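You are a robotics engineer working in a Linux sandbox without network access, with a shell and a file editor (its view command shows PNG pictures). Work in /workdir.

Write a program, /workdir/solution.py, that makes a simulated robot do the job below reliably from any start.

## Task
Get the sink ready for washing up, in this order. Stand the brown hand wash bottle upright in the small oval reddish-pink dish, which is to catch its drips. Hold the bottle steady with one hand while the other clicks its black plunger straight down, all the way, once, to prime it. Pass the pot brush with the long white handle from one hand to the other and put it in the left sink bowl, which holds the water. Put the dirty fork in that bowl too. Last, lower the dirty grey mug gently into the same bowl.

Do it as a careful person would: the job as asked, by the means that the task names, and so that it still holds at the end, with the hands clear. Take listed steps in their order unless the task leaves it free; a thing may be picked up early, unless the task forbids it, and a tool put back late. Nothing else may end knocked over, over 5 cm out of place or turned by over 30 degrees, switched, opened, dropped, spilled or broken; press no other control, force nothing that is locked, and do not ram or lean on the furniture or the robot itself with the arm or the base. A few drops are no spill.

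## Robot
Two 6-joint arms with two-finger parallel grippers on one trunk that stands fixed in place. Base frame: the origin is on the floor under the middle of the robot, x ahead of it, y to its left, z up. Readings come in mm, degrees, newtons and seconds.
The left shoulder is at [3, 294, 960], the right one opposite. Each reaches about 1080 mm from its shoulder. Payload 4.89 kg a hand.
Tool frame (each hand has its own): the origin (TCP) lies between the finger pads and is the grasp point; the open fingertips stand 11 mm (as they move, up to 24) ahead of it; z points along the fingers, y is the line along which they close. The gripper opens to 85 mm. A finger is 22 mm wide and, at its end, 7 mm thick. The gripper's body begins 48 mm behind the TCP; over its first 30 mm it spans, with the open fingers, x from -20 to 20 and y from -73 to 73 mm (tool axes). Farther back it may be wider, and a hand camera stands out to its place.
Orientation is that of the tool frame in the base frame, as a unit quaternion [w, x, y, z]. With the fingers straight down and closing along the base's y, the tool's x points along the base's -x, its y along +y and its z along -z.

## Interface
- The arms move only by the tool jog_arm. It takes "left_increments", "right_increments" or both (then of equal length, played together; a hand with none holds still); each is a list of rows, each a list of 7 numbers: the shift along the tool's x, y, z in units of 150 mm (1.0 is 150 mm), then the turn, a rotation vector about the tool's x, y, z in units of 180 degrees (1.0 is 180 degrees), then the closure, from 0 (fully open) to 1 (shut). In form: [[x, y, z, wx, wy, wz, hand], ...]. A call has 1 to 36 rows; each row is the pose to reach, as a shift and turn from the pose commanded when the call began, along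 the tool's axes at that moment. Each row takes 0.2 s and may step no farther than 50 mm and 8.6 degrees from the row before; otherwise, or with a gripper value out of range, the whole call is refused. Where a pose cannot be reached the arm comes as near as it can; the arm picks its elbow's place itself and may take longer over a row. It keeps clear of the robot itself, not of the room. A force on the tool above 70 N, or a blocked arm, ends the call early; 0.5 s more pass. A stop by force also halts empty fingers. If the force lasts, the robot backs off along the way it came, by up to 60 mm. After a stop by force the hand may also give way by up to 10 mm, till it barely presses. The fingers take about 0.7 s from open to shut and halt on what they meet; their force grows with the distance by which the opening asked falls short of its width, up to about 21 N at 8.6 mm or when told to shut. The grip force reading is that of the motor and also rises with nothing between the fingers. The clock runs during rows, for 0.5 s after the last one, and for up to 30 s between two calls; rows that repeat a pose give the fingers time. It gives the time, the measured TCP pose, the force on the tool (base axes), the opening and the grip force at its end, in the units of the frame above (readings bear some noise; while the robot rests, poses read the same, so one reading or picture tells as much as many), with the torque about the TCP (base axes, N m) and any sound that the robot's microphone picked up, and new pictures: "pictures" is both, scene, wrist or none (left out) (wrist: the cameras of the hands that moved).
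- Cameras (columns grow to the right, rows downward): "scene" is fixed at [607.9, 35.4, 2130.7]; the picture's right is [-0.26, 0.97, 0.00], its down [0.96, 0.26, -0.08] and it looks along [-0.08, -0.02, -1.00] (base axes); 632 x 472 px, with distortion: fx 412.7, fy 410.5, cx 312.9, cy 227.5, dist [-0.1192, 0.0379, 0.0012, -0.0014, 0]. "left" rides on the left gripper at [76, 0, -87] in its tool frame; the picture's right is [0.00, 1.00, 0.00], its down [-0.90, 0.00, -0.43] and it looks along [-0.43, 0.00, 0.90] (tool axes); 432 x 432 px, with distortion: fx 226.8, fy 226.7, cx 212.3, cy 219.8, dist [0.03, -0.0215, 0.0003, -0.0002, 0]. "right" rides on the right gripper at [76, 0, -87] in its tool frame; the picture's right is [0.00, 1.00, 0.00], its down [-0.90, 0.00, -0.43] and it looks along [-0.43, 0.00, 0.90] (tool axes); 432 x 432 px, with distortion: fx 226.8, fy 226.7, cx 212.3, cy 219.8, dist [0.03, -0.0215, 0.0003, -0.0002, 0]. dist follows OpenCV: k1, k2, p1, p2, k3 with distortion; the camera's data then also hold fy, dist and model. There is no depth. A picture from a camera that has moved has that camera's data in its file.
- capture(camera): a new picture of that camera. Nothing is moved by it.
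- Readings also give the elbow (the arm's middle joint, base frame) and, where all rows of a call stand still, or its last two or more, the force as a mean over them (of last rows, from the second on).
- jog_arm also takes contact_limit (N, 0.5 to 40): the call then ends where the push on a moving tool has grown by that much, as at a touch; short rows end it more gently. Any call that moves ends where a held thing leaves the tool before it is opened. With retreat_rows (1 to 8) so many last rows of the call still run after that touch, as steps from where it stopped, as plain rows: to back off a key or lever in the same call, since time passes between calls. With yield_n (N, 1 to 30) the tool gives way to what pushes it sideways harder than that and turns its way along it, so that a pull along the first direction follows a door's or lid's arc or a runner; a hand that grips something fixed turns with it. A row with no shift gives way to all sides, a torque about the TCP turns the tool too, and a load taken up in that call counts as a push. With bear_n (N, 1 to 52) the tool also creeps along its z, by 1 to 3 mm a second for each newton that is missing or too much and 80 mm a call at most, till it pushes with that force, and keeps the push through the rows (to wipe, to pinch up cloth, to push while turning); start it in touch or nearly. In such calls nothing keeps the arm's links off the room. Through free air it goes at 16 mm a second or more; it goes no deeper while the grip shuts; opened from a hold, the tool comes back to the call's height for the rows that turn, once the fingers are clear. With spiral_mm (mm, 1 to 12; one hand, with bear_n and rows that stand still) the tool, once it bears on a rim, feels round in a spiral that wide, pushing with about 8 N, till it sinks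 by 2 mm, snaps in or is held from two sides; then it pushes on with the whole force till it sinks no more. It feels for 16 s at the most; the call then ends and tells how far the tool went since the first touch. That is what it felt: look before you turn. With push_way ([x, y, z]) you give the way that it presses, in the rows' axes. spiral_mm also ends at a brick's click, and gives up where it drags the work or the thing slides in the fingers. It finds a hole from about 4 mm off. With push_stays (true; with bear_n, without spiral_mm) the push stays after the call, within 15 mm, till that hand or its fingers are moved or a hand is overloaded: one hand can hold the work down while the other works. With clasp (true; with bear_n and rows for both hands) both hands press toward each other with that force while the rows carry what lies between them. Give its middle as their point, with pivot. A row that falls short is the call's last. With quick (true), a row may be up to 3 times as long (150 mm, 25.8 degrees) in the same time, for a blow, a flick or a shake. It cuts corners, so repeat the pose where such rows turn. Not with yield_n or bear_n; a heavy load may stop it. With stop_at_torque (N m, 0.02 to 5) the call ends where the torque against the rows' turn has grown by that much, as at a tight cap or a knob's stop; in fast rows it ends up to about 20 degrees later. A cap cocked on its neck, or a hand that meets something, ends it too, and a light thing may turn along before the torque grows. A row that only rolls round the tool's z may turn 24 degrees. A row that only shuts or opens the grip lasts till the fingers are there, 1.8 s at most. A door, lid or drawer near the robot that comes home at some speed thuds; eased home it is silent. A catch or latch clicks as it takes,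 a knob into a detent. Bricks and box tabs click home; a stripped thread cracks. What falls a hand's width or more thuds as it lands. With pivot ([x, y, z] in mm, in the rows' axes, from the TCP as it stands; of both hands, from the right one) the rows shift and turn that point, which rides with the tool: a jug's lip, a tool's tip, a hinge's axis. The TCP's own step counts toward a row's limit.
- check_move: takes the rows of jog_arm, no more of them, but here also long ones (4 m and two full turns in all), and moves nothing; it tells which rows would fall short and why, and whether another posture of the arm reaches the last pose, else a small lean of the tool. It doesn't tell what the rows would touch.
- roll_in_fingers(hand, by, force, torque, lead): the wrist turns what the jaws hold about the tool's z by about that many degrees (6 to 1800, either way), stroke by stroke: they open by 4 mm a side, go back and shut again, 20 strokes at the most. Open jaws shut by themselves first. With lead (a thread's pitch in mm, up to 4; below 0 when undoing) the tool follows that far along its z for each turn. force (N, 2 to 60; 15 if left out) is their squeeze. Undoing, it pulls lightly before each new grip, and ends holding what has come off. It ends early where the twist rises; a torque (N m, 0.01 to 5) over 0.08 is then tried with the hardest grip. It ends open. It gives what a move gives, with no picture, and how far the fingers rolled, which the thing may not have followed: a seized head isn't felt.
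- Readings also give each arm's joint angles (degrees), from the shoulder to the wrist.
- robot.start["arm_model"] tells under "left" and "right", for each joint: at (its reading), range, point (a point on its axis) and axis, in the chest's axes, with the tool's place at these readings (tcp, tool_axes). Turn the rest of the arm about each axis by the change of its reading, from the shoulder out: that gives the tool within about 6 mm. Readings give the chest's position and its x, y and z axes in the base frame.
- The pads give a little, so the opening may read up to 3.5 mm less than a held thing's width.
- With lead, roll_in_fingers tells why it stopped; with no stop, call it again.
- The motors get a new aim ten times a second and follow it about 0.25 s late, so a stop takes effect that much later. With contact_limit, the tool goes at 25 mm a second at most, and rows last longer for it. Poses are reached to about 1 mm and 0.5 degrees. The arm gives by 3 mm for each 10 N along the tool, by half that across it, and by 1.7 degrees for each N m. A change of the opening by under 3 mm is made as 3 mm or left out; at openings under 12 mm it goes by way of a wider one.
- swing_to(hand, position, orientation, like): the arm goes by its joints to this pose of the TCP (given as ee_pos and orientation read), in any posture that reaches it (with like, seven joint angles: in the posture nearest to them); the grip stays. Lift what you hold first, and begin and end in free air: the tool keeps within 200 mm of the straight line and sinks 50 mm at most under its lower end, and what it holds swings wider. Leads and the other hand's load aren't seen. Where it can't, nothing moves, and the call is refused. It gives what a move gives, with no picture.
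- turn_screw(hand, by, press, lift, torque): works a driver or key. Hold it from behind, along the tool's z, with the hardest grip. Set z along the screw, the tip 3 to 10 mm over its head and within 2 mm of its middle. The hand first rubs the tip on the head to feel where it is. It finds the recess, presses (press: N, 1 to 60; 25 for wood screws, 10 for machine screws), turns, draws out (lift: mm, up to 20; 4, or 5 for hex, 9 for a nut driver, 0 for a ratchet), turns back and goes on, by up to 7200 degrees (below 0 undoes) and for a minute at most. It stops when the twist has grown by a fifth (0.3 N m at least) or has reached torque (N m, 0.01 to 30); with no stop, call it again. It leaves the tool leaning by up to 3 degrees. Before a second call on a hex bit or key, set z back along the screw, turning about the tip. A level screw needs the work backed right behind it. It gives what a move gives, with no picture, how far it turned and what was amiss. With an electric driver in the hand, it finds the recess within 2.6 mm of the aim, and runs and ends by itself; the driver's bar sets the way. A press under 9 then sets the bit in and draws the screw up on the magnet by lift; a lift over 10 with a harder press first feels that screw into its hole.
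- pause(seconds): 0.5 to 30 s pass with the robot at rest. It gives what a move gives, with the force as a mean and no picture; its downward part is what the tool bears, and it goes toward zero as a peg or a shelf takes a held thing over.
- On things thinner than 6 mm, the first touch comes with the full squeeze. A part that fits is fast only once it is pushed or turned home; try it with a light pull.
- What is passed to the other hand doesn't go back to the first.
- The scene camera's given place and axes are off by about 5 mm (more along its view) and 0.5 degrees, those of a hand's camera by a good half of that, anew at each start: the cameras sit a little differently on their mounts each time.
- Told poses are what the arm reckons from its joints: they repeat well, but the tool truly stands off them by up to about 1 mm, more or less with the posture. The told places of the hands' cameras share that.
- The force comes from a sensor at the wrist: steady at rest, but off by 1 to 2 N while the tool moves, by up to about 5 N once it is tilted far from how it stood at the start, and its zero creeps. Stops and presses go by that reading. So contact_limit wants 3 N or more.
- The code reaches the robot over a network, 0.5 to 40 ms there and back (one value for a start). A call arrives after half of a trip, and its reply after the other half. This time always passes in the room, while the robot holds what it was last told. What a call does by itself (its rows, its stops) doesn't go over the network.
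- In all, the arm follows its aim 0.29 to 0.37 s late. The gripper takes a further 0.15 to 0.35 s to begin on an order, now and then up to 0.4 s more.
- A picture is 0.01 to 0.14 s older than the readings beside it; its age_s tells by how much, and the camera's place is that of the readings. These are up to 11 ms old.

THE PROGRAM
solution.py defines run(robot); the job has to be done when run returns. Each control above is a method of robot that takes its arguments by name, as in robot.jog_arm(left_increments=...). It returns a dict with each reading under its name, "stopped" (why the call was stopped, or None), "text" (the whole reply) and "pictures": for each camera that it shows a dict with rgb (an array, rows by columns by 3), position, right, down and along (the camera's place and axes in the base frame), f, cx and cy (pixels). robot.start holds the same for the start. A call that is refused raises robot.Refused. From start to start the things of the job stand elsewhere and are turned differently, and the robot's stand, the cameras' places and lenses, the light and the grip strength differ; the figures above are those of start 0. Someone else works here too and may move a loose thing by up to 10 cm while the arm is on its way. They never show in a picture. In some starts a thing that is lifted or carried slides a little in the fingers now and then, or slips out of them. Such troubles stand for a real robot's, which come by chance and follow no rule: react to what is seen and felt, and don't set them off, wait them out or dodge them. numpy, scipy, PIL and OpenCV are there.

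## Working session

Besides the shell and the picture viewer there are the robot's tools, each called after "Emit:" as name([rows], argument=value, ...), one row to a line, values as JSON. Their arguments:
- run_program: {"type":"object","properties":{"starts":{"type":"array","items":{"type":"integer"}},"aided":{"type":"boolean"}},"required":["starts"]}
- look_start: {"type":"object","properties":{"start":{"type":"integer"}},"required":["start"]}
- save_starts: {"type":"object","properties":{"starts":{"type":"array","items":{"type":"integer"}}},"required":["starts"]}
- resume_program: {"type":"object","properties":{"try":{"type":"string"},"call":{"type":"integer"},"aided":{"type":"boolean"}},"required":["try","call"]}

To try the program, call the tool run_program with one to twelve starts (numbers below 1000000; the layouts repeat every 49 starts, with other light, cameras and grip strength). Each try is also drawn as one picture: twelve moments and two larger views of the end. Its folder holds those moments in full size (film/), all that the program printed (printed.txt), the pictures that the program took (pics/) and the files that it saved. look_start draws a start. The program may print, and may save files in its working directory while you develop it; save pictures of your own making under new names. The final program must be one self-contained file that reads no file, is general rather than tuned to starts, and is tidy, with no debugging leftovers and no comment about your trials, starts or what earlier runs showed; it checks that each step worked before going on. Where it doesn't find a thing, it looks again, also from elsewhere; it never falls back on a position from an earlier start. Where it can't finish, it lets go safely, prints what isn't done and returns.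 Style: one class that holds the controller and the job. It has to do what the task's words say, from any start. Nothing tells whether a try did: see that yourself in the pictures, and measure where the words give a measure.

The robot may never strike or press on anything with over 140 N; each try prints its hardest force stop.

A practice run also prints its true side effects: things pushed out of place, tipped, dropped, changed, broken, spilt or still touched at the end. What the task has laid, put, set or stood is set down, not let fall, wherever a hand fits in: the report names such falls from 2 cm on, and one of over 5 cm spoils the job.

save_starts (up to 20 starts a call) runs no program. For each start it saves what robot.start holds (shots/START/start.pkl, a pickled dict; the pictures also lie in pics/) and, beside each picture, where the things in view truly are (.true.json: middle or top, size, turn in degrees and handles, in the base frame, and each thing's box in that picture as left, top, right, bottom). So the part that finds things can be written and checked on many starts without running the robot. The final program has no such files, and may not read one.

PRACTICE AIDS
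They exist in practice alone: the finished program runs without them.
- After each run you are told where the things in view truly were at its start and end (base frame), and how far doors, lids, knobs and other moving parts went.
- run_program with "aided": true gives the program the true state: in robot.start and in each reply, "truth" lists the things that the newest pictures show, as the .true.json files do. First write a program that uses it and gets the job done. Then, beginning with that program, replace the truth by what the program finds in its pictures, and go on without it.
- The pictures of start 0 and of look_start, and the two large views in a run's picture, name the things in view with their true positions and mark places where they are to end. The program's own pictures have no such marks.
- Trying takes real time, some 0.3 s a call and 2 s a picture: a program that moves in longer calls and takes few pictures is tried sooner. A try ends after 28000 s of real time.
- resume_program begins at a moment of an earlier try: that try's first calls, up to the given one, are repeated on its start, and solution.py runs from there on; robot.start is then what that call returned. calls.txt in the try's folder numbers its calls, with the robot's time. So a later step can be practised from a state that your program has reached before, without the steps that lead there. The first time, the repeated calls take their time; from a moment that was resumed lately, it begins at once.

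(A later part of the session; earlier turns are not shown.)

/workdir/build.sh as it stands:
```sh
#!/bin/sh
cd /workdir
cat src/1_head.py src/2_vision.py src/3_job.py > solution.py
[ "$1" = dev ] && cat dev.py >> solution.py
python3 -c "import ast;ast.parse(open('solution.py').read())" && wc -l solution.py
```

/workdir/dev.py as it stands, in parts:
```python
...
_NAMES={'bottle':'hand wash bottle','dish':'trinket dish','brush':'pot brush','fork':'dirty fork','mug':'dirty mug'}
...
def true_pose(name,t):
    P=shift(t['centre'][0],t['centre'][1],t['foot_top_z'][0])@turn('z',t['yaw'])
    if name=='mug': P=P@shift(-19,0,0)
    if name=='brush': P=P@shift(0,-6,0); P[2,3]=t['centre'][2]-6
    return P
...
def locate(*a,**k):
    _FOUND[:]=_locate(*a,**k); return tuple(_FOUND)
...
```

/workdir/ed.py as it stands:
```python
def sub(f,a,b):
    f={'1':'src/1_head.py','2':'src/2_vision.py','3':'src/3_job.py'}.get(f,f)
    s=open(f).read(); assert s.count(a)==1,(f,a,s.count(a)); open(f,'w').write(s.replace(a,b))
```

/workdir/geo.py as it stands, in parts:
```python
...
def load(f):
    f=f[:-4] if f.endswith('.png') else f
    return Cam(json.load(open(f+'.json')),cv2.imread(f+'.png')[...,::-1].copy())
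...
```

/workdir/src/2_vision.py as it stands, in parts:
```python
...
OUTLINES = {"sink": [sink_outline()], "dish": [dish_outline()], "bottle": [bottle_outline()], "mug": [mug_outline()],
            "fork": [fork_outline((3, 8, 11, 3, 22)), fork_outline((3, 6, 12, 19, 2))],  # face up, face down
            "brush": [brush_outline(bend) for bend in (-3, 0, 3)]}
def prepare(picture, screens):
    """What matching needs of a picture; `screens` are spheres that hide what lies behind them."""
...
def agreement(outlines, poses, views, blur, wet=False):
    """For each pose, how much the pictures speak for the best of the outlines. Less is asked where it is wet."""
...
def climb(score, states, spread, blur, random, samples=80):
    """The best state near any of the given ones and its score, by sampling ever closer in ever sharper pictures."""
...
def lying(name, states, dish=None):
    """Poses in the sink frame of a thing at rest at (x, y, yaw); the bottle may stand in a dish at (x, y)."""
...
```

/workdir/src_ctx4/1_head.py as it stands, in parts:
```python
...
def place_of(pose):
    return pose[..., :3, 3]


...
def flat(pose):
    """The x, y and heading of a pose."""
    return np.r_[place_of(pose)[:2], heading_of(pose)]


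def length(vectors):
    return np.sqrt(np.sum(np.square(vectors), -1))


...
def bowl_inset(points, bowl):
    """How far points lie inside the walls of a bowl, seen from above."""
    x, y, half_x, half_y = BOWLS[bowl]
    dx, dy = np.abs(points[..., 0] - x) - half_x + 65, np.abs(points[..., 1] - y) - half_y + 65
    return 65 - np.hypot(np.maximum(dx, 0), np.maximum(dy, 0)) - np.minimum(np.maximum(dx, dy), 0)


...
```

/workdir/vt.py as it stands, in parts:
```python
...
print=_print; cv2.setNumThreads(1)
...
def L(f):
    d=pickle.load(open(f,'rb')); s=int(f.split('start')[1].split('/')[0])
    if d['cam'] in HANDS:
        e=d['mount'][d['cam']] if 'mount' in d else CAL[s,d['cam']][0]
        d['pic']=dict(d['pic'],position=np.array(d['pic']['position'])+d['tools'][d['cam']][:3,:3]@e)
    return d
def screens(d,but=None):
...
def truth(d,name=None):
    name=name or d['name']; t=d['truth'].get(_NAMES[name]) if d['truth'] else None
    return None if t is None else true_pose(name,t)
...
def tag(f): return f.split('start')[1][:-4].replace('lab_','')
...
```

```bash
cd /workdir && cat > vb.py <<'EOF'
# brush in a bowl: true vs false scores; python3 vb.py
exec(open('vt.py').read().split("if __name__")[0])
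import multiprocessing as mp
def one(f):
    global WET_DEMAND
    d=L(f); P=truth(d,'brush'); S=d['sink']; R=np.random.default_rng(0)
    v=prepare(d['pic'],screens(d)); out=[]
    K=flat(np.linalg.inv(S)@P)
    for w in (0.75,0.87,1.0):
        WET_DEMAND=w
        st=climb(lambda s,b: agreement(OUTLINES['brush'],S@lying('brush',s),[v],b,True),np.tile(K,(3,1)),(5,5,4),2.5,R)[1]
        F,sf=locate('brush',[v],S,(-12,0),220,R)
        out.append((st,sf,*flat(np.linalg.inv(S)@F),length(place_of(F-P)[:2])))
    return f,K,d['truth']['pot brush']['tilt'],np.array(out)
fs=[]
for f in sorted(glob.glob('runs/02[0-2]*/lab_*_brush_*')):
    d=pickle.load(open(f,'rb')); t=d['truth'].get('pot brush') if d['truth'] else None
    if t and bowl_inset(place_of(np.linalg.inv(d['sink'])@true_pose('brush',t)),'left')>0: fs.append(f)
print(len(fs))
with mp.Pool(2) as p: res=p.map(one,fs)
for f,K,t,o in res: print(tag(f),K.round(),t,'|',' | '.join(f'{r[0]:.1f} {r[1]:.1f} '+(f'FALSE {r[2:5].round()}' if r[5]>25 else '') for r in o))
EOF
timeout 570 python3 vb.py
```

```text
70
0/055_find_brush_right [-80.  73. -47.] 10 | 8.3 2.3 FALSE [ 45. 140.   3.] | 5.5 -0.4 FALSE [ 45. 140.   3.] | 2.9 -3.4 FALSE [ 44. 140.   3.]
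0/058_find_brush_left [-80.  73. -47.] 10 | 9.0 8.5  | 6.6 5.8  | 3.5 3.3 
0/061_spot_brush_left [-80.  73. -47.] 10 | 4.6 4.3  | 2.1 2.1  | -0.7 -1.3 
0/063_spot_brush_left [-80.  73. -47.] 10 | 5.4 5.2  | 3.0 2.8  | -0.1 -0.3 
0/065_spot_brush_left [-80.  73. -47.] 10 | 6.0 6.1  | 4.2 4.1  | 1.9 1.9 
0/075_spot_brush_left [  5.  23. -29.] 10 | 12.5 11.9  | 9.2 9.1  | 6.7 6.2 
1/127_find_brush_left [ -2.  71. -47.] 150 | 3.4 0.6 FALSE [-174.    9.   96.] | 2.4 -0.7 FALSE [-180.    5.   90.] | 1.0 -3.2 FALSE [-185.   21.   94.]
1/130_find_brush_right [ -2.  71. -47.] 150 | 8.8 8.3  | 6.3 5.5  | 3.6 1.5 FALSE [  20. -135.   -3.]
1/134_spot_brush_left [ -2.  71. -47.] 150 | 2.6 4.9 FALSE [ -51. -153.  178.] | 1.9 2.5 FALSE [ -51. -153.  177.] | 1.2 0.5 FALSE [ -51. -153.  178.]
1/187_spot_brush_right [ -2.  71. -47.] 150 | 9.6 9.6  | 7.6 6.7  | 3.7 3.6 
10/089_find_brush_right [-110.  -57.   70.] 10 | 6.4 3.4 FALSE [ -79.  157. -177.] | 5.0 -0.0 FALSE [ 66. 156.  -4.] | 3.7 -2.3 FALSE [ 65. 157.  -4.]
10/093_find_brush_left [-110.  -57.   70.] 10 | 8.0 8.6  | 5.7 6.1  | 3.4 2.4 
10/098_spot_brush_right [-110.  -57.   70.] 10 | 12.6 12.2  | 9.7 9.4  | 6.7 6.4 
10/100_spot_brush_right [-110.  -57.   70.] 10 | 12.7 12.7  | 9.7 9.8  | 6.7 6.6 
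10/102_spot_brush_right [-110.  -57.   70.] 10 | 6.3 5.7  | 4.0 4.2  | 1.4 0.7 
10/112_spot_brush_right [-66.  -2.  73.] 10 | 13.0 12.8  | 10.1 10.2  | 7.7 7.2 
10/161_spot_brush_right [-63.  -1.  69.] 10 | 9.7 9.6  | 7.0 6.6  | 3.9 4.1 
2/032_find_brush_right [-17. -86.  46.] 10 | 5.7 5.5  | 4.7 4.0  | 1.2 -6.3 FALSE [-185.  -27.  -91.]
2/035_spot_brush_right [-17. -86.  46.] 10 | 10.9 11.0  | 8.7 7.9  | 5.0 5.5 
2/037_spot_brush_right [-17. -86.  46.] 10 | 11.8 11.5  | 9.0 9.0  | 6.1 6.3 
2/039_spot_brush_right [-17. -86.  46.] 10 | 8.3 7.9  | 5.7 5.9  | 3.0 2.7 
2/056_find_brush_right [-26. -11.  47.] 10 | 10.5 10.1  | 7.6 7.7  | 4.8 4.2 
2/060_spot_brush_left [-26. -11.  47.] 10 | 10.9 10.7  | 8.2 7.9  | 4.9 5.2 
2/062_spot_brush_left [-26. -11.  47.] 10 | 9.4 9.2  | 6.6 6.2  | 3.9 3.5 
2/064_spot_brush_left [-26. -11.  47.] 10 | 3.8 3.9  | 1.5 0.4 FALSE [-29. -74.  59.] | -0.7 1.4 FALSE [-150.  -27.  -47.]
2/074_spot_brush_left [-22. -20.  45.] 10 | 7.9 7.2  | 4.7 5.1  | 2.5 2.1 
2/126_spot_brush_right [  2. -63.  87.] 10 | 10.0 9.5  | 7.2 6.9  | 4.0 3.9 
3/077_find_brush_right [-79.  82. -11.] 10 | 12.4 12.3  | 9.9 9.7  | 6.9 6.7 
3/081_spot_brush_left [-79.  82. -11.] 10 | 10.0 10.3  | 7.6 7.5  | 4.8 4.4 
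3/083_spot_brush_left [-79.  82. -11.] 10 | 10.5 10.4  | 7.8 7.9  | 4.9 4.9 
3/085_spot_brush_left [-79.  82. -11.] 10 | 8.2 8.2  | 5.7 5.6  | 3.2 3.2 
3/095_spot_brush_left [-5. 50.  1.] 10 | 10.7 10.7  | 6.4 7.9  | 4.7 3.9 
4/032_find_brush_right [  25.   -8. -110.] 150 | 5.2 -3.2 FALSE [ -30. -167. -175.] | 4.6 -5.2 FALSE [ -29. -167. -175.] | 3.7 -8.0 FALSE [ -29. -167. -175.]
4/035_find_brush_left [  25.   -8. -110.] 150 | 5.9 4.6 FALSE [ -27. -141.   -3.] | 5.0 3.0 FALSE [ -28. -141.   -3.] | 3.9 1.4 FALSE [ -28. -141.   -3.]
4/038_find_brush_right [  25.   -8. -110.] 150 | 8.5 4.1 FALSE [  -2. -160. -180.] | 6.8 1.3 FALSE [  -1. -160. -180.] | 5.0 -0.9 FALSE [  62. -156.    4.]
4/041_find_brush_left [  25.   -8. -110.] 150 | 7.3 -2.4 FALSE [  10. -168.   -4.] | 6.4 -5.2 FALSE [  21. -164. -177.] | 4.5 -8.2 FALSE [  13. -168.   -4.]
4/044_find_brush_right [  25.   -8. -110.] 150 | 5.5 5.5 FALSE [ -62.  159. -178.] | 3.3 3.1 FALSE [ -63.  159. -178.] | 0.9 0.2 FALSE [ -62.  159. -178.]
4/047_spot_brush_right [  25.   -8. -110.] 150 | 1.7 3.6 FALSE [ 44. 133.  -6.] | 0.9 1.6 FALSE [ 48. 133.  -6.] | 0.6 -0.5 FALSE [ 50. 133.  -6.]
4/051_find_brush_left [  25.   -8. -110.] 150 | 8.6 6.7 FALSE [-26. 165.   4.] | 5.0 4.7 FALSE [-26. 165.   4.] | 3.0 1.5 FALSE [-26. 165.   4.]
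4/053_find_brush_left [  25.   -8. -110.] 150 | 4.8 2.3 FALSE [  9. 133. 177.] | 3.3 -0.1 FALSE [ 10. 133. 177.] | 2.2 1.2 FALSE [-63. 205.  28.]
4/056_find_brush_right [  25.   -8. -110.] 150 | 2.0 6.3 FALSE [-24. 162.   2.] | 0.5 3.7 FALSE [-24. 162.   2.] | -0.5 0.9 FALSE [-24. 162.   2.]
4/111_spot_brush_right [ 93. -25. -48.] 15 | 1.4 2.8 FALSE [ 32. 133.  -1.] | -1.1 0.8 FALSE [ -82.  129. -174.] | -3.8 -2.0 FALSE [ -77.  128. -180.]
5/059_find_brush_left [-45. -54.  56.] 10 | 4.6 4.6 FALSE [ 49. 142.   4.] | 3.4 2.7 FALSE [ 49. 142.   4.] | 1.6 0.5 FALSE [ 50. 142.   4.]
5/062_spot_brush_left [-45. -54.  56.] 10 | 1.6 5.5 FALSE [ 68. 136.  -0.] | 0.9 3.7 FALSE [ 68. 136.  -0.] | 0.5 1.6 FALSE [ 69. 136.  -0.]
5/064_spot_brush_left [-45. -54.  56.] 10 | 1.2 4.1 FALSE [  1. 154.   0.] | 0.0 1.7 FALSE [  1. 154.   0.] | 0.2 -0.0 FALSE [ 56. 133.  -3.]
5/066_spot_brush_left [-45. -54.  56.] 10 | 0.0 3.0 FALSE [ 13. 154.  -0.] | 0.0 0.6 FALSE [ 13. 154.  -0.] | 0.0 -2.0 FALSE [ 13. 154.  -0.]
5/069_find_brush_left [-45. -54.  56.] 10 | 2.3 4.3 FALSE [ 51. 156.  -2.] | 1.8 1.4 FALSE [ 53. 155.  -3.] | 1.4 -1.3 FALSE [ 51. 157.  -1.]
5/071_spot_brush_left [-45. -54.  56.] 10 | 2.8 7.0 FALSE [ 69. 136.  -1.] | 2.2 5.8 FALSE [ 88. 134.  -2.] | 1.7 3.0 FALSE [ 69. 136.  -1.]
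5/074_find_brush_left [-45. -54.  56.] 10 | 3.3 6.1 FALSE [ 45. 161.  -0.] | 2.0 3.3 FALSE [ 46. 161.  -1.] | 1.0 0.8 FALSE [ 45. 161.  -0.]
5/145_spot_brush_right [ 34. 128.  -6.] 10 | 11.2 11.4  | 8.6 8.9  | 5.6 5.7 
7/032_find_brush_right [ -62.  -14. -107.] 10 | 13.5 13.1  | 10.7 10.4  | 7.8 7.2 
7/035_spot_brush_right [ -62.  -14. -107.] 10 | 14.6 14.8  | 11.9 12.2  | 9.3 9.1 
7/037_spot_brush_right [ -62.  -14. -107.] 10 | 11.8 11.9  | 9.6 8.7  | 6.6 6.3 
7/039_spot_brush_right [ -62.  -14. -107.] 10 | 6.9 6.8  | 4.5 4.3  | 1.9 1.8 
7/056_find_brush_right [-91. -28.  36.] 10 | 7.9 7.6  | 4.8 5.1  | 2.0 1.8 
7/060_spot_brush_left [-91. -28.  36.] 10 | 11.7 11.3  | 8.9 8.6  | 5.7 5.7 
7/062_spot_brush_left [-91. -28.  36.] 10 | 9.3 9.3  | 7.0 6.4  | 4.1 3.7 
7/064_spot_brush_left [-91. -28.  36.] 10 | 6.2 6.2  | 3.7 3.7  | 1.0 1.2 
7/075_spot_brush_left [-66.   2. -93.] 10 | 15.7 15.6  | 12.9 12.9  | 10.0 9.9 
7/125_spot_brush_right [-60.  13. -87.] 10 | 15.4 14.4  | 12.7 12.2  | 9.7 9.5 
9/032_find_brush_right [ 19. -50.  67.] 10 | 6.6 4.4 FALSE [ -1. 132.   4.] | 5.1 2.8 FALSE [  2. 134.   4.] | 3.6 1.1 FALSE [ 11. 134.   4.]
9/035_find_brush_left [ 19. -50.  67.] 10 | 7.0 6.7  | 4.9 4.4  | 2.5 2.4 
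9/039_spot_brush_right [ 19. -50.  67.] 10 | 7.7 7.5  | 5.2 5.0  | 2.1 2.2 
9/041_spot_brush_right [ 19. -50.  67.] 10 | 9.3 10.2  | 8.0 7.3  | 4.5 5.0 
9/043_spot_brush_right [ 19. -50.  67.] 10 | 6.6 7.0  | 4.4 5.3  | 1.3 2.1 
9/061_find_brush_right [ 25. -14. -17.] 10 | 5.3 1.4 FALSE [-177.    1.  -96.] | 3.3 -0.7 FALSE [-177.  -36.  -94.] | 1.0 -0.4 FALSE [ -33. -123. -175.]
9/065_spot_brush_left [ 25. -14. -17.] 10 | 10.8 11.3  | 8.0 7.7  | 4.8 5.2 
9/067_spot_brush_left [ 25. -14. -17.] 10 | 10.5 10.4  | 7.8 8.0  | 5.0 4.4 
9/069_spot_brush_left [ 25. -14. -17.] 10 | 7.4 6.3  | 4.9 3.7  | 2.6 1.2 
9/079_spot_brush_left [-69.   1.  74.] 10 | 8.9 9.0  | 6.5 6.7  | 4.5 4.0 
```

```bash
cd /workdir && python3 - <<'EOF'
from ed import sub
sub('2','''def agreement(outlines, poses, views, blur, wet=False):
    """For each pose, how much the pictures speak for the best of the outlines. Less is asked where it is wet."""
''','''def agreement(outlines, poses, views, blur, demand=1.0):
    """For each pose, how much the pictures speak for the best of the outlines; `demand` scales what is asked."""
''')
sub('2','''    demand = np.where(wet, WET_DEMAND, np.ones(len(poses)))
''','''    demand = np.broadcast_to(demand, len(poses))
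''')
sub('2','''        value = agreement(OUTLINES[name], poses, views, blur, bowl_inset(states, "left") > 20)
        value -= (states[:, 3] / give) ** 2
''','''        demand = np.interp(bowl_inset(states, "left"), OPEN_WATER, (1.0, WET_DEMAND))
        value = agreement(OUTLINES[name], poses, views, blur, demand) - (states[:, 3] / give) ** 2
''')
sub('2','''WET_DEMAND = 0.75  # in the water, things look pale and drown in glare
''','''WET_DEMAND = 0.75  # in the water, things look pale and drown in glare
OPEN_WATER = (60, 85)  # nearer than this to the bowl's walls, the water line may pass for a handle
''')
EOF
cat > vb.py <<'EOF'
exec(open('vt.py').read().split("if __name__")[0])
import multiprocessing as mp
name=sys.argv[1]
def one(f):
    d=L(f); P=truth(d,name); S=d['sink']; R=np.random.default_rng(0)
    v=prepare(d['pic'],screens(d)); K=flat(np.linalg.inv(S)@P)
    F,sf=locate(name,[v],S,(-12,0),220,R)
    return f,K,d['truth'][_NAMES[name]]['tilt'],sf,flat(np.linalg.inv(S)@F),length(place_of(F-P)[:2])
fs=[]
for f in sorted(glob.glob(f'runs/02[0-2]*/lab_*_{name}_*')):
    d=pickle.load(open(f,'rb')); t=d['truth'].get(_NAMES[name]) if d['truth'] else None
    if t and bowl_inset(place_of(np.linalg.inv(d['sink'])@true_pose(name,t)),'left')>0: fs.append(f)
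with mp.Pool(2) as p: res=p.map(one,fs)
good=[r[3] for r in res if r[5]<25]
print(name,len(res),'right',len(good),np.percentile(good,[0,10,50]))
for f,K,t,sf,F,e in res:
    if e>=25 or sf<5: print(tag(f),K.round(),t,f'{sf:.1f}',f'FALSE {F.round()}' if e>=25 else '')
EOF
timeout 280 python3 vb.py brush; timeout 280 python3 vb.py fork
```

```text
brush 70 right 53 [3.3 5.6 8.8]
0/061_spot_brush_left [-80.  73. -47.] 10 4.1 
1/127_find_brush_left [ -2.  71. -47.] 150 3.3 
1/134_spot_brush_left [ -2.  71. -47.] 150 0.5 FALSE [ -51. -150.  175.]
10/089_find_brush_right [-110.  -57.   70.] 10 -2.2 FALSE [ -78.  157. -177.]
2/064_spot_brush_left [-26. -11.  47.] 10 3.4 
4/032_find_brush_right [  25.   -8. -110.] 150 -3.1 FALSE [-58. 124.   6.]
4/035_find_brush_left [  25.   -8. -110.] 150 1.6 FALSE [ -27. -141.   -3.]
4/041_find_brush_left [  25.   -8. -110.] 150 -7.7 FALSE [  33. -168.   -4.]
4/044_find_brush_right [  25.   -8. -110.] 150 -0.3 FALSE [ -49.  159. -178.]
4/047_spot_brush_right [  25.   -8. -110.] 150 -0.9 FALSE [ 49. 133.  -6.]
4/053_find_brush_left [  25.   -8. -110.] 150 -0.7 FALSE [-56. 205.  29.]
4/056_find_brush_right [  25.   -8. -110.] 150 0.5 FALSE [-24. 162.   2.]
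4/111_spot_brush_right [ 93. -25. -48.] 15 -1.7 FALSE [ -81.  129. -175.]
5/059_find_brush_left [-45. -54.  56.] 10 0.4 FALSE [ 50. 142.   4.]
5/062_spot_brush_left [-45. -54.  56.] 10 1.3 FALSE [ 69. 136.  -0.]
5/064_spot_brush_left [-45. -54.  56.] 10 -0.4 FALSE [ 56. 134.  -3.]
5/066_spot_brush_left [-45. -54.  56.] 10 -2.2 FALSE [ 13. 154.   0.]
5/069_find_brush_left [-45. -54.  56.] 10 -1.9 FALSE [ 57. 155.  -2.]
5/071_spot_brush_left [-45. -54.  56.] 10 2.8 FALSE [ 79. 135.  -1.]
5/074_find_brush_left [-45. -54.  56.] 10 0.3 FALSE [ 46. 161.  -1.]multiprocessing.pool.RemoteTraceback: 
"""
Traceback (most recent call last):
  File "/workdir/vb.py", line 8, in one
    return f,K,d['truth'][_NAMES[name]]['tilt'],sf,flat(np.linalg.inv(S)@F),length(place_of(F-P)[:2])
                                                        ~~~~~~~~~~~~~~~~^~
ValueError: matmul: Input operand 1 does not have enough dimensions (has 0, gufunc core with signature (n?,k),(k,m?)->(n?,m?) requires 1)
"""

The above exception was the direct cause of the following exception:

Traceback (most recent call last):
  File "/workdir/vb.py", line 13, in <module>
    with mp.Pool(2) as p: res=p.map(one,fs)
                              ~~~~~^^^^^^^^
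ValueError: matmul: Input operand 1 does not have enough dimensions (has 0, gufunc core with signature (n?,k),(k,m?)->(n?,m?) requires 1)
```

```bash
cd /workdir && sed -i 's/    return f,K,d\[/    if F is None: F=shift(0,0,0)\n    return f,K,d[/' vb.py && timeout 570 python3 vb.py fork
```

```text
fork 138 right 84 [-2.7  3.1  9.6]
3/113_find_fork_right [-45. -63. -34.] 97 1.3 
3/116_find_fork_left [-45. -63. -34.] 97 -2.7 
3/119_find_fork_right [-45. -63. -34.] 97 -6.0 FALSE [ -10. -158.  177.]
3/122_find_fork_left [-45. -63. -34.] 97 -0.0 FALSE [179.  22. -85.]
3/125_find_fork_right [-45. -63. -34.] 97 1.3 
3/128_find_fork_left [-45. -63. -34.] 97 -3.5 FALSE [ 24. 160. 178.]
3/131_find_fork_right [-45. -63. -34.] 97 3.8 
3/134_find_fork_left [-45. -63. -34.] 97 -1.0 FALSE [ -60. -210. -179.]
3/137_find_fork_right [-45. -63. -34.] 97 -1.7 FALSE [ -28. -175.   -2.]
3/140_find_fork_left [-45. -63. -34.] 97 0.9 
3/143_find_fork_right [-45. -63. -34.] 97 -5.2 FALSE [ -31. -167.   -6.]
3/146_find_fork_left [-45. -63. -34.] 97 -2.5 FALSE [  10. -156.  178.]
3/149_find_fork_right [-45. -63. -34.] 97 -0.6 FALSE [ 33. 149. 178.]
3/152_find_fork_left [-45. -63. -34.] 97 2.6 FALSE [ -66.   61. -177.]
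3/155_find_fork_right [-45. -63. -34.] 97 -0.0 FALSE [  -2. -178.   25.]
3/159_find_fork_left [-45. -63. -34.] 97 2.3 FALSE [ -90. -170. -179.]
3/163_find_fork_right [-45. -63. -34.] 97 0.2 
3/166_find_fork_left [-45. -63. -34.] 97 1.1 FALSE [-120. -149.   82.]
3/168_find_fork_left [-45. -63. -34.] 97 0.7 FALSE [  2. 127. 177.]
3/171_find_fork_right [-45. -63. -34.] 97 1.0 FALSE [-62. -91. -66.]
3/174_find_fork_right [-45. -63. -34.] 97 2.0 FALSE [-128.  -95.  107.]
3/177_find_fork_right [-45. -63. -34.] 97 1.1 FALSE [   5.  -14. -176.]
3/180_find_fork_left [-45. -63. -34.] 97 1.6 FALSE [-121.  153.  -92.]
3/183_find_fork_right [-45. -63. -34.] 97 0.6 FALSE [116. 157. 109.]
3/186_find_fork_left [-45. -63. -34.] 97 0.0 FALSE [-638.  143.    0.]
3/189_find_fork_left [-45. -63. -34.] 97 0.0 FALSE [-638.  143.    0.]
3/193_find_fork_right [-45. -63. -34.] 97 0.0 FALSE [-638.  143.    0.]
3/196_find_fork_left [-45. -63. -34.] 97 0.0 FALSE [-638.  143.    0.]
3/199_find_fork_left [-45. -63. -34.] 97 0.0 FALSE [-638.  143.    0.]
3/202_find_fork_left [-45. -63. -34.] 97 0.0 FALSE [-638.  143.    0.]
3/205_find_fork_left [-45. -63. -34.] 97 0.0 FALSE [-638.  143.    0.]
4/095_spot_fork_right [ -10.  -30. -108.] 5 1.1 
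5/099_spot_fork_right [ -47. -115.  177.] 1 1.5 
5/112_spot_fork_right [  44.  -73. -162.] 2 4.7 
9/112_find_fork_right [ 41.  28. 123.] 91 1.6 FALSE [-93. -65.  68.]
9/115_find_fork_left [ 41.  28. 123.] 91 0.6 FALSE [  44. -148. -176.]
9/118_find_fork_right [ 41.  28. 123.] 91 -6.0 FALSE [-33. 147.   5.]
9/121_find_fork_left [ 41.  28. 123.] 91 -2.5 FALSE [ 26. 163. 179.]
9/124_find_fork_right [ 41.  28. 123.] 91 0.4 FALSE [ 45. 151.  -1.]
9/127_find_fork_left [ 41.  28. 123.] 91 0.7 FALSE [ -76.  -13. -110.]
9/130_find_fork_right [ 41.  28. 123.] 91 2.8 
9/133_find_fork_left [ 41.  28. 123.] 91 -5.1 FALSE [ -44. -142.  176.]
9/136_find_fork_right [ 41.  28. 123.] 91 -5.6 FALSE [  24. -163.   -3.]
9/139_find_fork_left [ 41.  28. 123.] 91 -4.8 FALSE [ -34. -167.   -6.]
9/142_find_fork_right [ 41.  28. 123.] 91 -1.2 FALSE [-178.   14.  -93.]
9/145_find_fork_left [ 41.  28. 123.] 91 -2.3 FALSE [-182.  -25.   95.]
9/148_find_fork_right [ 41.  28. 123.] 91 4.6 
9/151_find_fork_left [ 41.  28. 123.] 91 -0.6 
9/153_find_fork_left [ 41.  28. 123.] 91 -0.3 FALSE [-30. 134.   5.]
9/156_find_fork_right [ 41.  28. 123.] 91 2.6 FALSE [-26. -75. 114.]
9/159_find_fork_right [ 41.  28. 123.] 91 -0.0 FALSE [  67. -142.   23.]
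9/162_find_fork_left [ 41.  28. 123.] 91 1.8 FALSE [  60. -171.   -3.]
9/166_find_fork_right [ 41.  28. 123.] 91 0.9 FALSE [  97. -104.   -5.]
9/169_find_fork_left [ 41.  28. 123.] 91 1.5 FALSE [-144.  -75.   48.]
9/171_find_fork_left [ 41.  28. 123.] 91 1.0 FALSE [-108.  102.   96.]
9/174_find_fork_right [ 41.  28. 123.] 91 1.9 FALSE [ -2.  99. -66.]
9/177_find_fork_right [ 41.  28. 123.] 91 1.3 FALSE [ 23. -82.  85.]
9/180_find_fork_left [ 41.  28. 123.] 91 0.7 FALSE [-145.  160.  -80.]
9/183_find_fork_right [ 41.  28. 123.] 91 0.0 FALSE [-587.  149.   -0.]
9/186_find_fork_right [ 41.  28. 123.] 91 0.0 FALSE [-587.  149.   -0.]
9/189_find_fork_left [ 41.  28. 123.] 91 0.0 FALSE [-587.  149.   -0.]
9/192_find_fork_left [ 41.  28. 123.] 91 -0.0 FALSE [-196.  115.   19.]
9/195_find_fork_right [ 41.  28. 123.] 91 0.0 FALSE [-587.  149.   -0.]
9/198_find_fork_left [ 41.  28. 123.] 91 0.0 FALSE [-587.  149.   -0.]
9/201_find_fork_left [ 41.  28. 123.] 91 0.0 FALSE [-587.  149.   -0.]
9/204_find_fork_left [ 41.  28. 123.] 91 0.0 FALSE [-587.  149.   -0.]
```

```bash
cd /workdir && ./build.sh && awk 'length>120{print FILENAME": "FNR": "length}' solution.py; python3 -m pyflakes solution.py 2>&1 | head; python3 - <<'EOF'
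import ast,re,collections
src=open('/workdir/solution.py').read(); t=ast.parse(src)
defs=[]
for n in t.body:
    if isinstance(n,ast.FunctionDef): defs.append(n.name)
    elif isinstance(n,ast.ClassDef): defs+= [m.name for m in n.body if isinstance(m,ast.FunctionDef)]
    elif isinstance(n,ast.Assign):
        for x in ast.walk(n.targets[0]):
            if isinstance(x,ast.Name): defs.append(x.id)
for d in defs:
    if len(re.findall(r'\b'+d+r'\b',src))<2: print('unused',d)
for f in ast.walk(t):
    if isinstance(f,ast.FunctionDef):
        st={x.id for x in ast.walk(f) if isinstance(x,ast.Name) and isinstance(x.ctx,ast.Store)}|{a.arg for a in f.args.args}
        ld={x.id for x in ast.walk(f) if isinstance(x,ast.Name) and isinstance(x.ctx,ast.Load)}
        u=st-ld-{'_','self'}
        if u: print(f.name,u)
EOF
grep -n -i -E "start [0-9]|trial|earlier run|debug|truth|open\(" solution.py; (python3 mock.py l 2 20 | tail -12)
```

```text
1376 solution.py
python3.13: No module named pyflakes
unused __init__
20 sim 279s calls 136 cpu 35 bR bR bR fR mL sep ['326', '34', '37'] []
2 sim 280s calls 135 cpu 43 bR bR bR fR mL sep ['279', '30', '27'] []
```

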